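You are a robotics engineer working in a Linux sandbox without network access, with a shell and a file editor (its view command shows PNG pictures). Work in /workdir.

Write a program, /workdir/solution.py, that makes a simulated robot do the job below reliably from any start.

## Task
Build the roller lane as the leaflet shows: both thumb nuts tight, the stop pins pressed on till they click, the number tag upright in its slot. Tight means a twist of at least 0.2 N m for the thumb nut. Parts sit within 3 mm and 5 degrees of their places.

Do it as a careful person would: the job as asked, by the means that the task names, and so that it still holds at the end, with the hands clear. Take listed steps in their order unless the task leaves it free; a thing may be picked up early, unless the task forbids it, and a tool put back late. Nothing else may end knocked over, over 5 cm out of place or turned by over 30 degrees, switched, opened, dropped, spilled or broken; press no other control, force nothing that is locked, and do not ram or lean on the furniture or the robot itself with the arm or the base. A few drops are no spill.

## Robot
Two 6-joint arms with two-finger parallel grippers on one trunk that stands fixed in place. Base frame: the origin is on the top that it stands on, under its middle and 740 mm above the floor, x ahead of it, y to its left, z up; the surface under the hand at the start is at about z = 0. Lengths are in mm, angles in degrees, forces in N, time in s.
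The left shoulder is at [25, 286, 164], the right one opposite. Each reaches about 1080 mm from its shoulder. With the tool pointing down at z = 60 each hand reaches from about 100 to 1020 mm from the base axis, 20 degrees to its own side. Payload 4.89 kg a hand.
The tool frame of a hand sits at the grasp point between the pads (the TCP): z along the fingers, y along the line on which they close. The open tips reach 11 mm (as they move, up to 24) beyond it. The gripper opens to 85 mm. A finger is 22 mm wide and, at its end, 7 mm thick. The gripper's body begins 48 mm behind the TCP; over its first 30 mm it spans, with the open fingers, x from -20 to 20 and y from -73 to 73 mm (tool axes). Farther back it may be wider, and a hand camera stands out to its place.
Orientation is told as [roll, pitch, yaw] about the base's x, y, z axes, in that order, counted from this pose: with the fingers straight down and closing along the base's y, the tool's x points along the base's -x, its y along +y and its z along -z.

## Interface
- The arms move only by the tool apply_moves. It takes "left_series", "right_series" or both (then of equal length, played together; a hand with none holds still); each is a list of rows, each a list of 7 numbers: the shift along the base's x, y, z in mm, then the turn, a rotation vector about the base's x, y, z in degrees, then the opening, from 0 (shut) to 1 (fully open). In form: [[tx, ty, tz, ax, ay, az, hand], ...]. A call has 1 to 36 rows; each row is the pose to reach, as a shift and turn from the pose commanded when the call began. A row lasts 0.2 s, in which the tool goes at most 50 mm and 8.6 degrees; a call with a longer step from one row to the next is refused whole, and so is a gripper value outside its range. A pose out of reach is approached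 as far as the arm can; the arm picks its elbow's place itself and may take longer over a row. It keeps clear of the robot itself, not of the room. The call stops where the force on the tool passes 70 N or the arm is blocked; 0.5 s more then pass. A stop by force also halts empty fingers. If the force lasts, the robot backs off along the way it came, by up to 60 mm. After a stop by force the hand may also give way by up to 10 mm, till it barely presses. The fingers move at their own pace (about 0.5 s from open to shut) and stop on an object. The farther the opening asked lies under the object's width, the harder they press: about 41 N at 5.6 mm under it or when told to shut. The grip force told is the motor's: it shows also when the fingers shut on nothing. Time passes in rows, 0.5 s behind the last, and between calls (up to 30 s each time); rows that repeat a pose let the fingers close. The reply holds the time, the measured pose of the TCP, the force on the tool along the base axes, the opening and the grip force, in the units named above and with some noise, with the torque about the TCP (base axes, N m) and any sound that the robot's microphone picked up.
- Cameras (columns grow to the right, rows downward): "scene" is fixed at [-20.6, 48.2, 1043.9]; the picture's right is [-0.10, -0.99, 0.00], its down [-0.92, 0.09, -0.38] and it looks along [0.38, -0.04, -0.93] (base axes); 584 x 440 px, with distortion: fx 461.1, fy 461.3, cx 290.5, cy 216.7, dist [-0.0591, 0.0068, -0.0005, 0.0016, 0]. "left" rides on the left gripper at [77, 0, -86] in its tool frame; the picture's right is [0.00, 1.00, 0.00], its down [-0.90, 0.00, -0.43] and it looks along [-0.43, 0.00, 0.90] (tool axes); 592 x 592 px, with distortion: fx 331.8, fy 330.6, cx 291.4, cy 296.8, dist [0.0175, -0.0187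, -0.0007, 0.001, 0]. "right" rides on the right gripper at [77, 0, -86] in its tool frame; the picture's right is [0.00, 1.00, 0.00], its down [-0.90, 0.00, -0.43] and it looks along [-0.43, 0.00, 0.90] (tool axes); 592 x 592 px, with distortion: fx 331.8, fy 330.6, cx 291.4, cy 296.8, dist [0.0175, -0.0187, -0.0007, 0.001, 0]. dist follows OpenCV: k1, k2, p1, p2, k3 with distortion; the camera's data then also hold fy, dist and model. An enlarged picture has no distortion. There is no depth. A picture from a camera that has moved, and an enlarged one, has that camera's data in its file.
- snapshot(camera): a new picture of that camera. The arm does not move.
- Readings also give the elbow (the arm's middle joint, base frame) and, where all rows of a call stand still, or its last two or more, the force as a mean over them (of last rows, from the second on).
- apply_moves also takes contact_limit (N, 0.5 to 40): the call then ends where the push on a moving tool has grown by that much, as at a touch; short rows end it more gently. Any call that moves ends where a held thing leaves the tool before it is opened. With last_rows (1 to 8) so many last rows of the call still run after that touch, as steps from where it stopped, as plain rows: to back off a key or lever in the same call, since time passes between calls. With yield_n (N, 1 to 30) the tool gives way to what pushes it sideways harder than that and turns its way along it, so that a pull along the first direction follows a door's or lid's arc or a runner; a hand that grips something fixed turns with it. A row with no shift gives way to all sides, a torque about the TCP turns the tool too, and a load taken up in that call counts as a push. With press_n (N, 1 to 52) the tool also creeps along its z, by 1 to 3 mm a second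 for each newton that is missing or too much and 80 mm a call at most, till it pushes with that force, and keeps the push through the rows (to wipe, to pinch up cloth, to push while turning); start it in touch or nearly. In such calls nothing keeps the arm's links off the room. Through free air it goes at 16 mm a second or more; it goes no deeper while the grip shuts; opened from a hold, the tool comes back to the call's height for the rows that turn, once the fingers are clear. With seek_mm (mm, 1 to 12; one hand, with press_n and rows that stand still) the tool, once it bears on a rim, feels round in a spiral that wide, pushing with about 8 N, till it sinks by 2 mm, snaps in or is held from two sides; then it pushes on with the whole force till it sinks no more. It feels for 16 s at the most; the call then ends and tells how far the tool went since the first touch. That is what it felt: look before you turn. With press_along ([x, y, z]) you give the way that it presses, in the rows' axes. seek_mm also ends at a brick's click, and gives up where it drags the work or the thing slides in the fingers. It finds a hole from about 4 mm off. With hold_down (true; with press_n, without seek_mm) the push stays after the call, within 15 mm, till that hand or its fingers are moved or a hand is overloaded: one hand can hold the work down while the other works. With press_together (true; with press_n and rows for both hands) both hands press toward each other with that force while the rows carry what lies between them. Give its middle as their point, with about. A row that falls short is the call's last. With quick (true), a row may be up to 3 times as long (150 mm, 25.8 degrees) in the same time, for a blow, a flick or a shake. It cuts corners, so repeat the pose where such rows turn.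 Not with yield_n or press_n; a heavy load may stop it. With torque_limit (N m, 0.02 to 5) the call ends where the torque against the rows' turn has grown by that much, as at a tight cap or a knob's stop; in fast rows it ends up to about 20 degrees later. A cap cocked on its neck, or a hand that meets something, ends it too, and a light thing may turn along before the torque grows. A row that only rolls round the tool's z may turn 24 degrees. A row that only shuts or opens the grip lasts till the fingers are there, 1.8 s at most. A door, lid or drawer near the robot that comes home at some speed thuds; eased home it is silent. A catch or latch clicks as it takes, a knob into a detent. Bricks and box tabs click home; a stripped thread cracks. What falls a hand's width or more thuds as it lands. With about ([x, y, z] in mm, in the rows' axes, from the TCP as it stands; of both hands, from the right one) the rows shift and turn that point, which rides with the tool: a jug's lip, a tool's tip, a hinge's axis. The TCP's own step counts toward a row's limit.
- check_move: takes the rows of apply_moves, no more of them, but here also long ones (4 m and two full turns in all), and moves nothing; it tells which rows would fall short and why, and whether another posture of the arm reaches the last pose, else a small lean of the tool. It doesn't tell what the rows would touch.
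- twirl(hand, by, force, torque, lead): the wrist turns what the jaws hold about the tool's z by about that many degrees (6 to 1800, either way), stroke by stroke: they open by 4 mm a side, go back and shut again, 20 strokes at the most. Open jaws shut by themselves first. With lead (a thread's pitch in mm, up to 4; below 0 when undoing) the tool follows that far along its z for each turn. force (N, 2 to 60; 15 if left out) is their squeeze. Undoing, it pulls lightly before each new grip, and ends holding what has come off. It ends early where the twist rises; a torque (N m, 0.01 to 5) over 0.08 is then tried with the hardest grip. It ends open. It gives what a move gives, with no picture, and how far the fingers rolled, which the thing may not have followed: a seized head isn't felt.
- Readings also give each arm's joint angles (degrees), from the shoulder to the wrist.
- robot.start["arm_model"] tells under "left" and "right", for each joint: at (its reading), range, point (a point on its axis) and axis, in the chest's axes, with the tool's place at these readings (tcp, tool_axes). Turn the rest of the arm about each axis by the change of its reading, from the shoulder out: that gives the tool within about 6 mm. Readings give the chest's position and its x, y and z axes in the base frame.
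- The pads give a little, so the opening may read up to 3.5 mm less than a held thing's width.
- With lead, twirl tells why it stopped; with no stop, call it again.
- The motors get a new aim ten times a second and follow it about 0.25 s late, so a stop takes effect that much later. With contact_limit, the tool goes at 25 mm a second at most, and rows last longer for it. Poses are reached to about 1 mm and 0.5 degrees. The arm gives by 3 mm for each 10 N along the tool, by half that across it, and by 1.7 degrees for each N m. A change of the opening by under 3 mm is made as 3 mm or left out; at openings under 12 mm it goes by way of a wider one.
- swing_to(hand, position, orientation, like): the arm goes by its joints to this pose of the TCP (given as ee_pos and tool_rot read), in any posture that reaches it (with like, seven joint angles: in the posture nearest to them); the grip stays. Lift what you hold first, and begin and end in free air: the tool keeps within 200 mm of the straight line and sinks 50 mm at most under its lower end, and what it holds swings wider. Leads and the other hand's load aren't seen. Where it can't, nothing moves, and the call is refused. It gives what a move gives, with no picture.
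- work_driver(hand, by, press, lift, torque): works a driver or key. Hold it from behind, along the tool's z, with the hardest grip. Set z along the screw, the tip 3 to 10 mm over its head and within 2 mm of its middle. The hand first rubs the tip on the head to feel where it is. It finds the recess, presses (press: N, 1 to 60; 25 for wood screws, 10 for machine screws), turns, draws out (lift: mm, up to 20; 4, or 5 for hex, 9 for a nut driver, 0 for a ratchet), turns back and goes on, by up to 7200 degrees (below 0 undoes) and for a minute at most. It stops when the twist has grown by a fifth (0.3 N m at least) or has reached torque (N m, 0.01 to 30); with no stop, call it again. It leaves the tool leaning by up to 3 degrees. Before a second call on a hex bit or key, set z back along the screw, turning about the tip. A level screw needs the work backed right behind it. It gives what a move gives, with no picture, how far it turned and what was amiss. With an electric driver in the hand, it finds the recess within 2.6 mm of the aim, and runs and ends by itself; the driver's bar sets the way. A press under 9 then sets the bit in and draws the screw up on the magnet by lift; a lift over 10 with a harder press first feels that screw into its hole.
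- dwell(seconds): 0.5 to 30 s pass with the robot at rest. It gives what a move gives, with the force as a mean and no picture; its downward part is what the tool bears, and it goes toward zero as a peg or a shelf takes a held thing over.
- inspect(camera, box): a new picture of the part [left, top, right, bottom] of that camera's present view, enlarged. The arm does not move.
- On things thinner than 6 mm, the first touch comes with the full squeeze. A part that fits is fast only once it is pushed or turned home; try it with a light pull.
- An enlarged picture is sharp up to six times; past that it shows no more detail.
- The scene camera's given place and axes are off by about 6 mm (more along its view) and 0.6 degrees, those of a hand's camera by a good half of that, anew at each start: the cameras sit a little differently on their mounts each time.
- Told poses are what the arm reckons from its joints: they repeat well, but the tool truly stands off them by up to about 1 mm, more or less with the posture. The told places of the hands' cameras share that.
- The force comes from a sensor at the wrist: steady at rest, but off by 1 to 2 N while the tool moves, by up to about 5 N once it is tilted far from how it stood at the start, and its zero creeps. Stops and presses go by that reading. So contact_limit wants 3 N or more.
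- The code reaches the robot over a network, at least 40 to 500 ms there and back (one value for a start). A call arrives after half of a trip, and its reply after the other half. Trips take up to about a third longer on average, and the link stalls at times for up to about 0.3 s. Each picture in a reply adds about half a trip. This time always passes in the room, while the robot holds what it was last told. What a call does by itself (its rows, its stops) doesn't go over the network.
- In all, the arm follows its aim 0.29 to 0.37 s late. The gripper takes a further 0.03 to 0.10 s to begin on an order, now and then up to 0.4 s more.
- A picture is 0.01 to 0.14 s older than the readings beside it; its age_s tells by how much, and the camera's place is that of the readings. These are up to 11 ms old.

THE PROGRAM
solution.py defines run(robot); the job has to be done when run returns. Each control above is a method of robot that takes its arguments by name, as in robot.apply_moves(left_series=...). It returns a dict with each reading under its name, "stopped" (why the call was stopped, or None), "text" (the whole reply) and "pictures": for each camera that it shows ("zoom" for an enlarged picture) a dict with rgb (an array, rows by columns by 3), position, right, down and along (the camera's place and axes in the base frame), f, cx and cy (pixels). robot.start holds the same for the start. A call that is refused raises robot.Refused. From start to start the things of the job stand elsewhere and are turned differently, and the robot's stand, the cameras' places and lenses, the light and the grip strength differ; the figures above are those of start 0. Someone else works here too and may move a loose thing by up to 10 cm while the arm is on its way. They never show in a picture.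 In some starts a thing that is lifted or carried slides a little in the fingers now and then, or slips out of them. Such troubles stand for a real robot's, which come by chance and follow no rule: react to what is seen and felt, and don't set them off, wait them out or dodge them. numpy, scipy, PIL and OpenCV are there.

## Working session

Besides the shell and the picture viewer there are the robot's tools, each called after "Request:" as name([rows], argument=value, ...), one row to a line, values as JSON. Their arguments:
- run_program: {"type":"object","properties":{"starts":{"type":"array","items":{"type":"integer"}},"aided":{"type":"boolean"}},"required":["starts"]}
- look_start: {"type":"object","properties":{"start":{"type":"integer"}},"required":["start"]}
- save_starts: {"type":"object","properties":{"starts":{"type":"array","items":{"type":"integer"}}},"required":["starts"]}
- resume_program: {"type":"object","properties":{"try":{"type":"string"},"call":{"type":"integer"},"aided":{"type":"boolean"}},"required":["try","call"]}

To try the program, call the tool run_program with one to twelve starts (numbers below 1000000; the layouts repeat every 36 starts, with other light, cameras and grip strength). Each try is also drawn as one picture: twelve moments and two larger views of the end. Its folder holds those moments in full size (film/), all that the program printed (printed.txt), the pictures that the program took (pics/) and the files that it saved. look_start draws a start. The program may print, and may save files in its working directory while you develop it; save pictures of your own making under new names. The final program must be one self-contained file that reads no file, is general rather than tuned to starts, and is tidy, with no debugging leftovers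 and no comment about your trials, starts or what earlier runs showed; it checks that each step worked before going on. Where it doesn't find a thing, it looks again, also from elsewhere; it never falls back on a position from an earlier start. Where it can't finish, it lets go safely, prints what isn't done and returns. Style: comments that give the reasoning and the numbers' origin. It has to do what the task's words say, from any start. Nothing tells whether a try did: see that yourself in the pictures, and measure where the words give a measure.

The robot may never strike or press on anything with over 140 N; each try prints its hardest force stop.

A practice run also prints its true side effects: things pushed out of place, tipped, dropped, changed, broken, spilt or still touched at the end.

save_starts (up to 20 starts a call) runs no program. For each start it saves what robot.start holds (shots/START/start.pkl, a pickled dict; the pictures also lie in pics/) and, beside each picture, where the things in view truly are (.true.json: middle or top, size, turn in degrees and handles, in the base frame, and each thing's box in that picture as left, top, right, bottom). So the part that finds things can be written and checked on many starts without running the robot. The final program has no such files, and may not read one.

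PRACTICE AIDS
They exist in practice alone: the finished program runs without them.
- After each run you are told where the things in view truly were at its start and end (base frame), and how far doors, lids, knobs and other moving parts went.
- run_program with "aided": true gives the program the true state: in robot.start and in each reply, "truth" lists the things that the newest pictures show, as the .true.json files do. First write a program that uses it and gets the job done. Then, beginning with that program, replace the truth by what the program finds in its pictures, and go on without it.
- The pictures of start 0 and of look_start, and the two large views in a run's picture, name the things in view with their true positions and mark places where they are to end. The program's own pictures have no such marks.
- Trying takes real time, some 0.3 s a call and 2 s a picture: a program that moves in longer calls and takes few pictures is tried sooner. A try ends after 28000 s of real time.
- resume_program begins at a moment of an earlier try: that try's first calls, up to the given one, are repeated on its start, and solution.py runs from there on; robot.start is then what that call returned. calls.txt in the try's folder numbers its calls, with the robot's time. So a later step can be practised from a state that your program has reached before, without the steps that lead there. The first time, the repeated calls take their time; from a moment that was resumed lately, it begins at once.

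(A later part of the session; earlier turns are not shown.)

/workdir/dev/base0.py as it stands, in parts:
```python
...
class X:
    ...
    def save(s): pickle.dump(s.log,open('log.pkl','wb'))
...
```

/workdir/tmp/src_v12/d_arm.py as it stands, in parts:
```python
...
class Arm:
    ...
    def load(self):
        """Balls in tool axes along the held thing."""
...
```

View /workdir/tmp/l1.png

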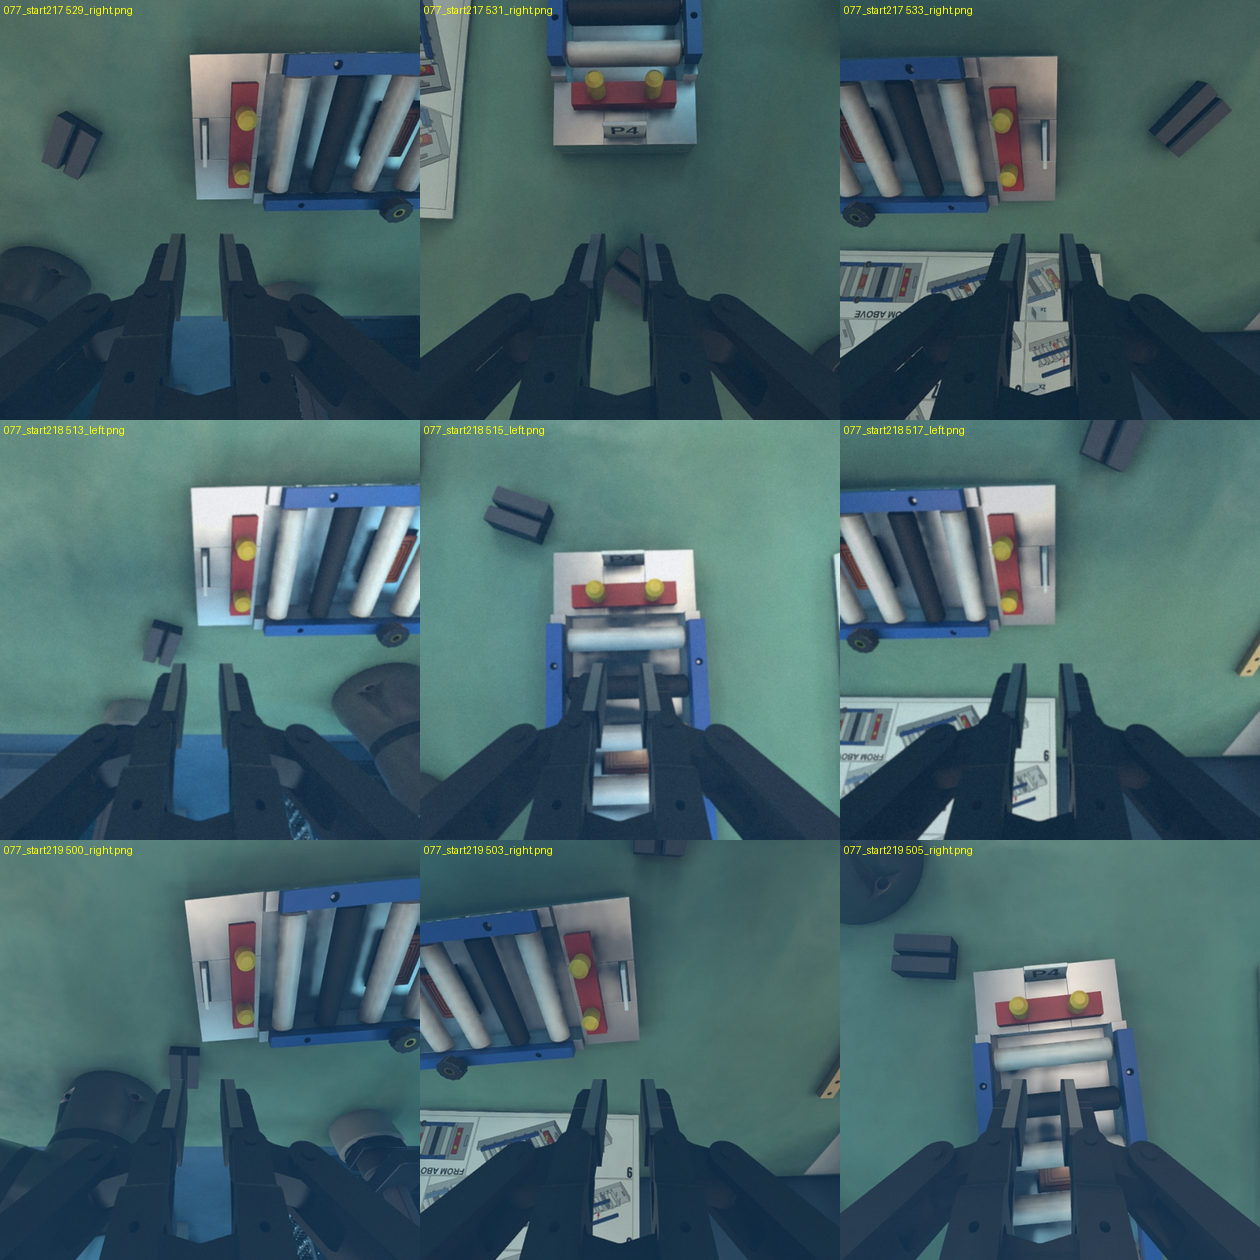

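View /workdir/tmp/l2.png

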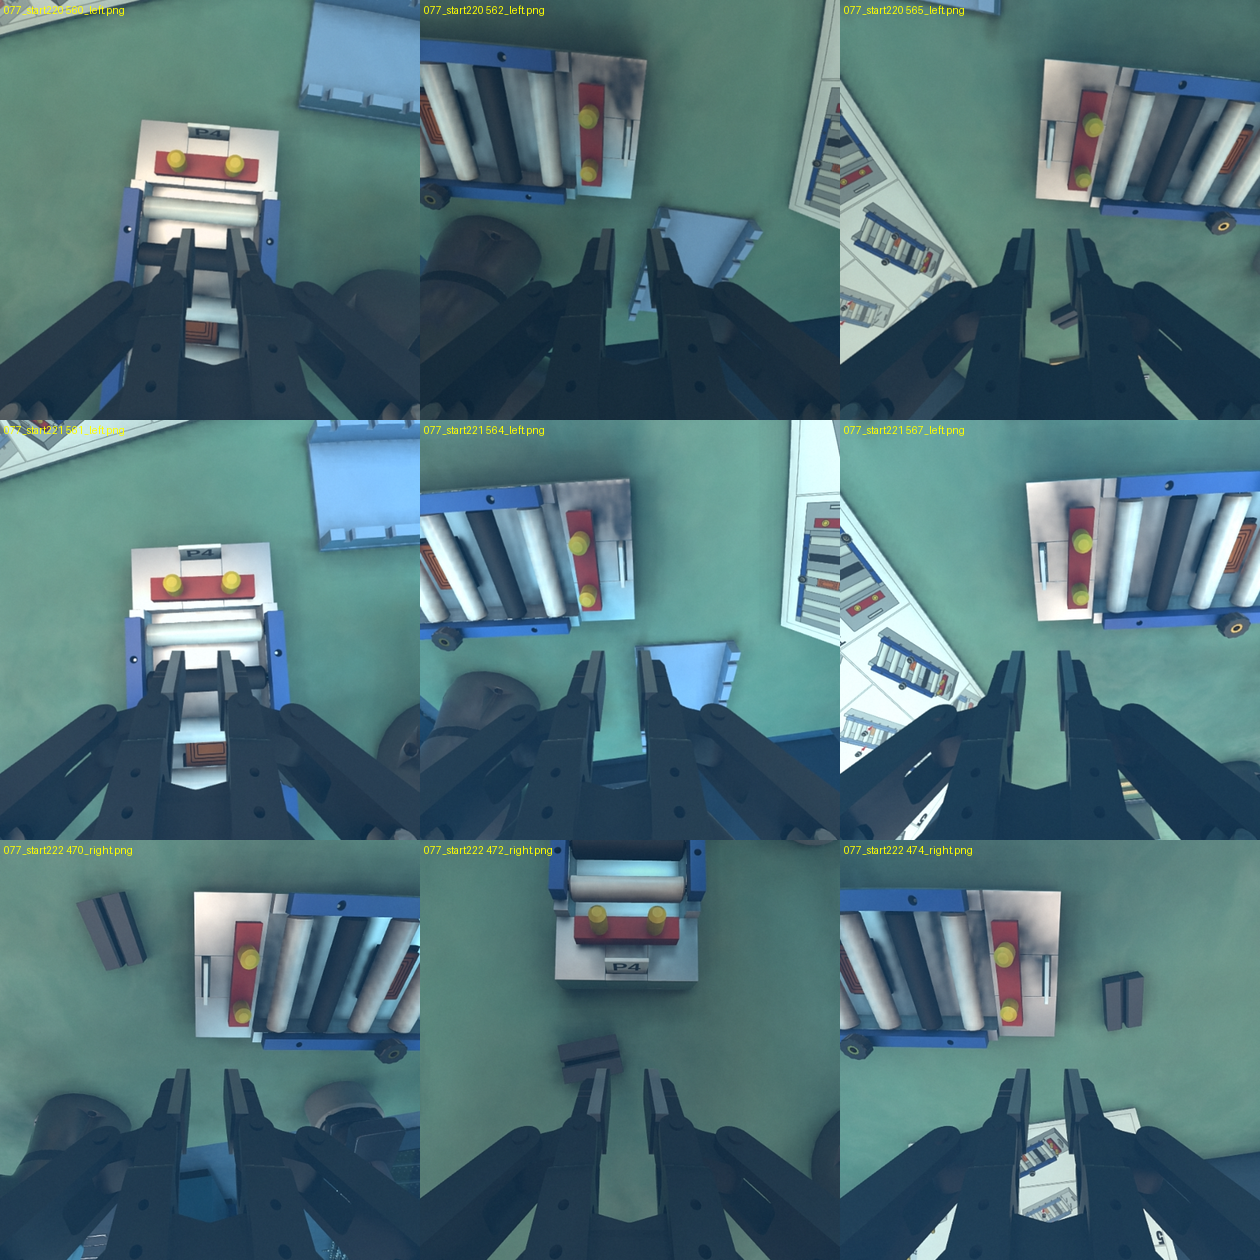

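View /workdir/tmp/l3.png

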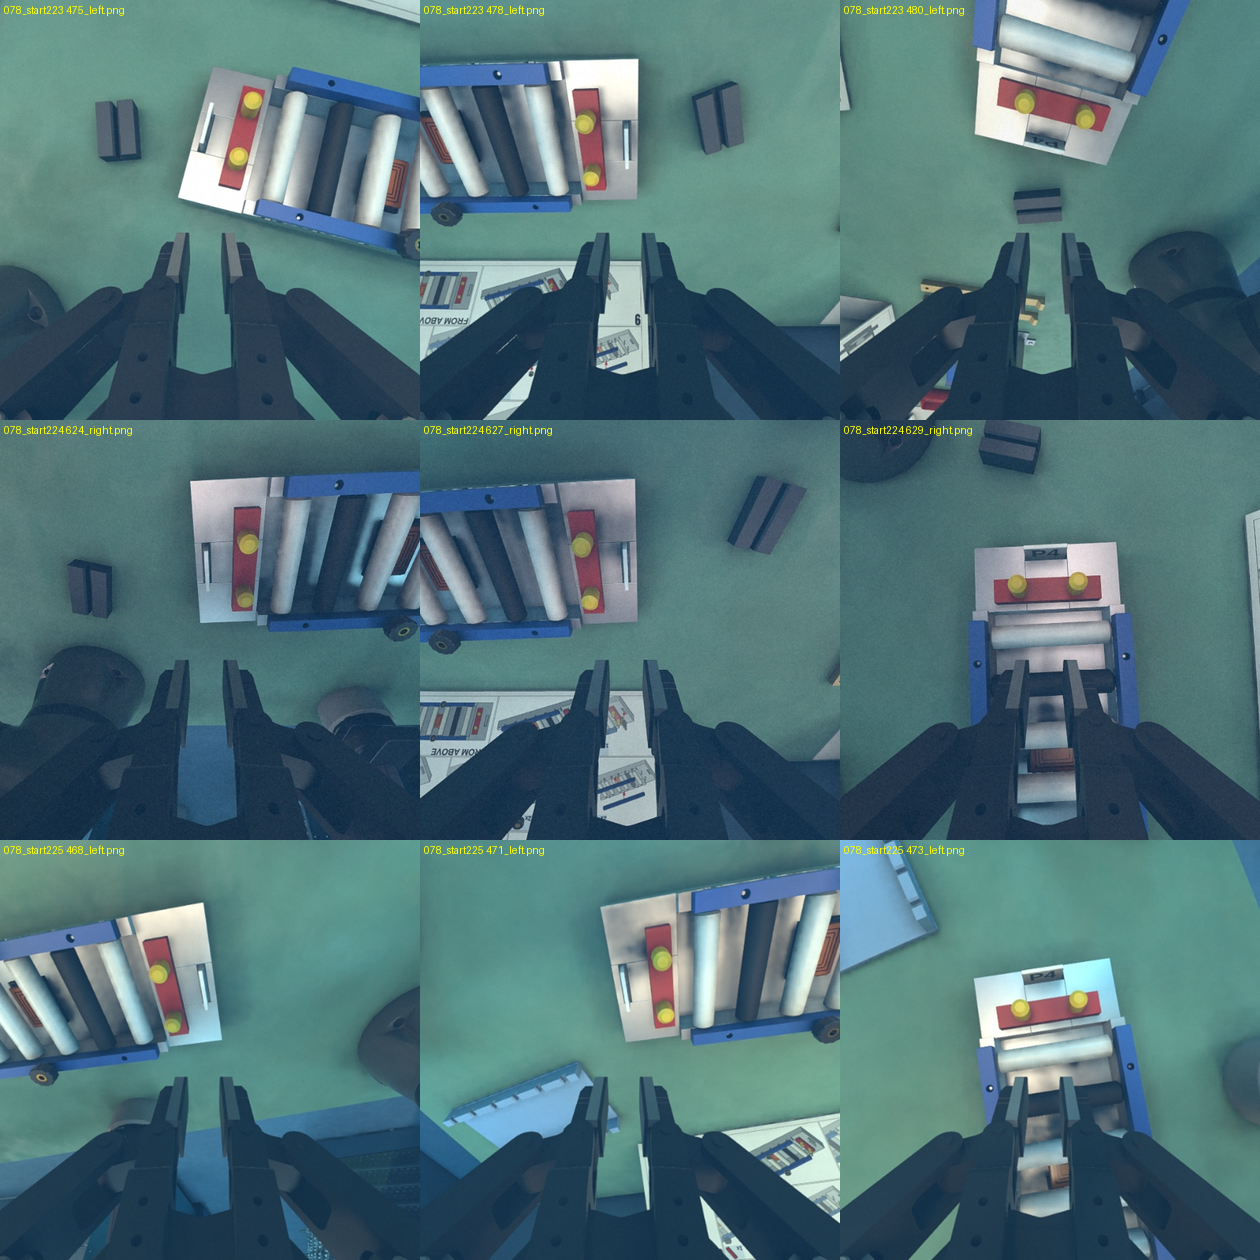

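View /workdir/tmp/l4.png

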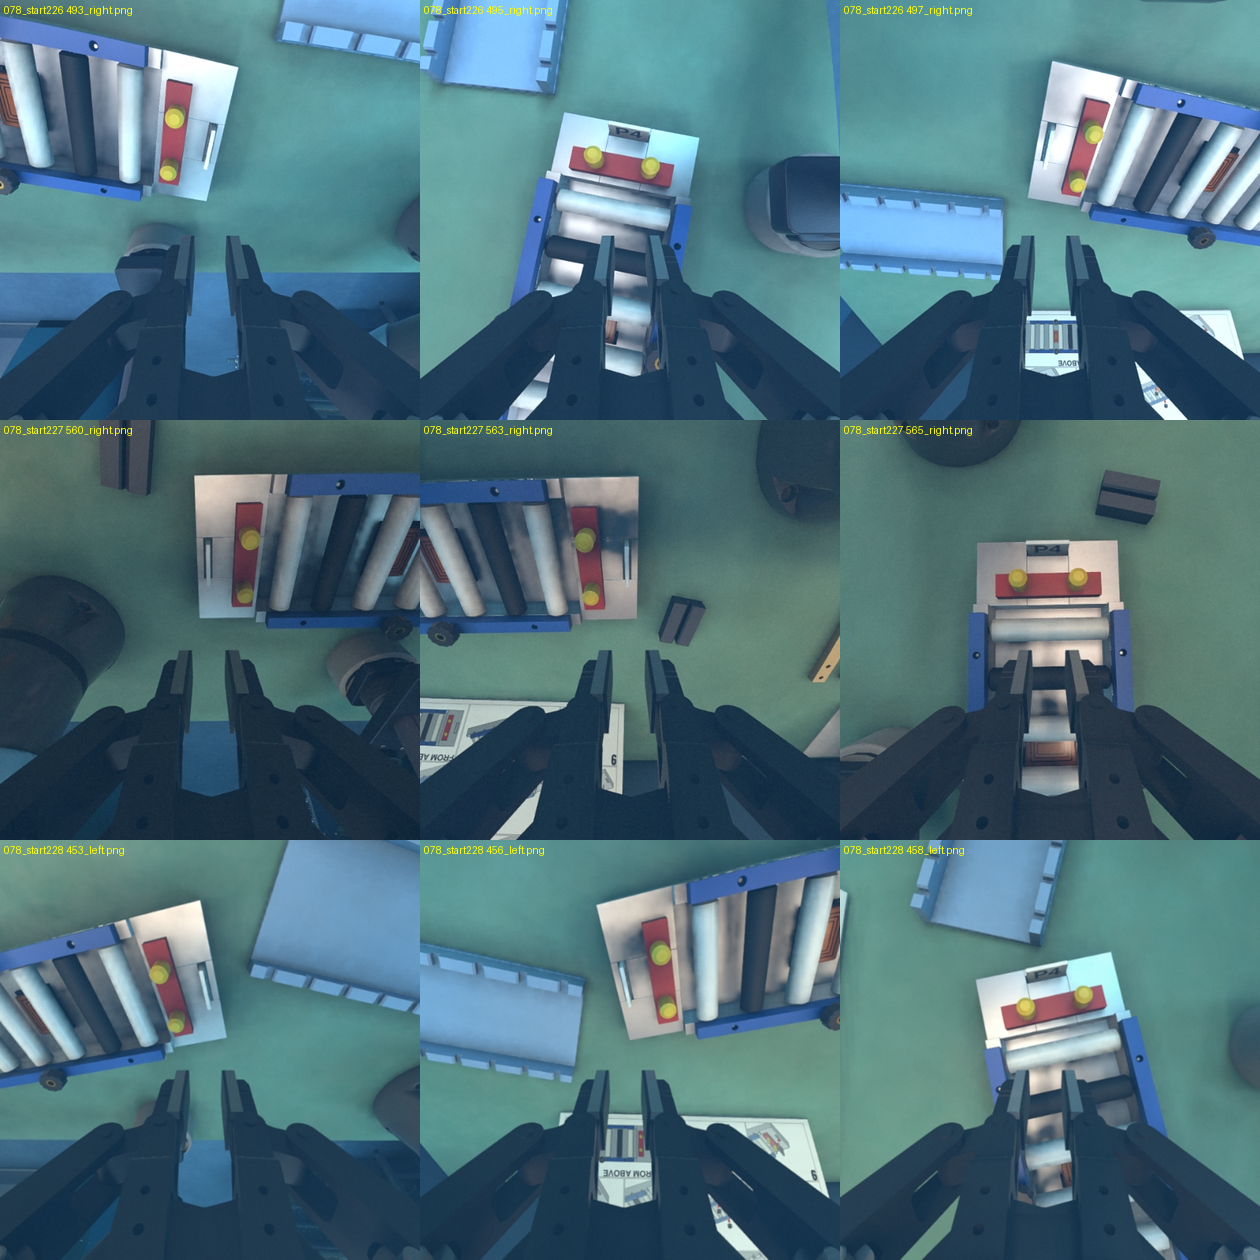

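```bash
cd /workdir && python3 - <<'E'
from PIL import Image
import json, numpy as np
p='runs/078_start223/pics/480_left'
Image.open(p+'.png').crop((200,90,400,250)).resize((1000,800),Image.LANCZOS).save('tmp/t223.png')
c=json.load(open(p+'.json')); print({k:c[k] for k in c if k in('position','right','down','along','f','cx','cy')})
for z in (30,52):
    d=np.array([324,260,z])-c['position']; a=d@c['along']
    print('tag at z',z,'-> crop px',round((c['cx']+c['f']*(d@c['right'])/a-200)*5),round((c['cy']+c['f']*(d@c['down'])/a-90)*5))
E
```

```text
{'position': [342.2, 179.5, 266.0], 'right': [-0.9671, -0.2543, 0.0016], 'down': [-0.2054, 0.7847, 0.5848], 'along': [-0.15, 0.5652, -0.8112], 'f': 331.8, 'cx': 291.4, 'cy': 296.8}
tag at z 30 -> crop px 435 542
tag at z 52 -> crop px 433 598
```

View /workdir/tmp/t223.png

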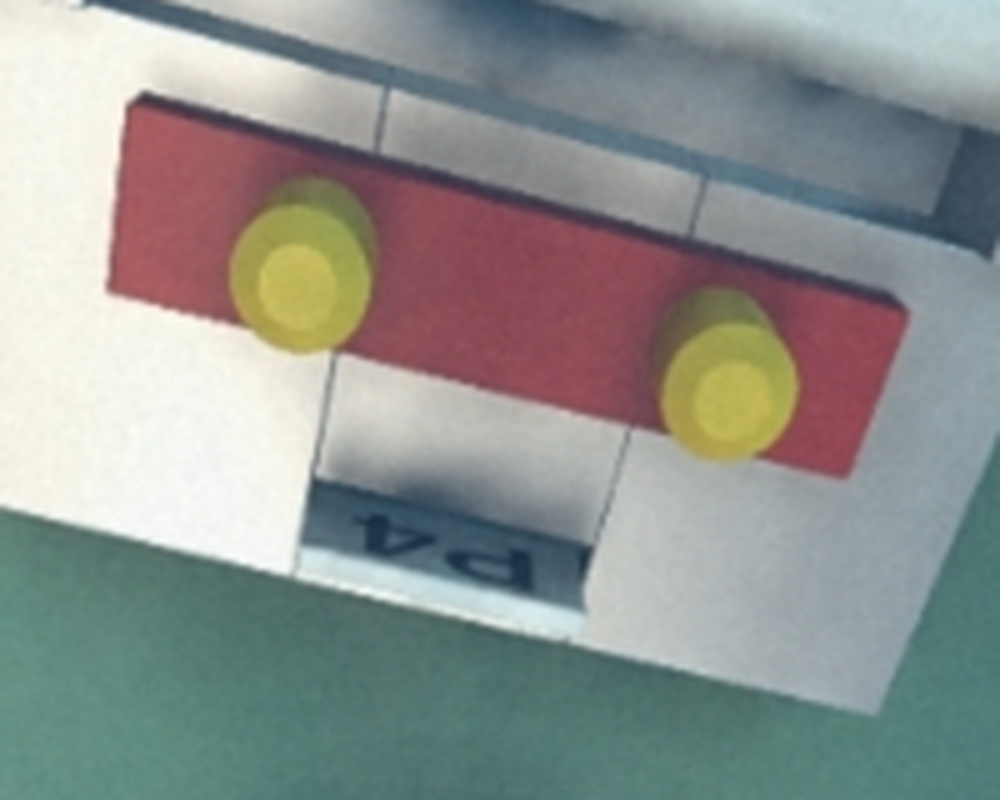

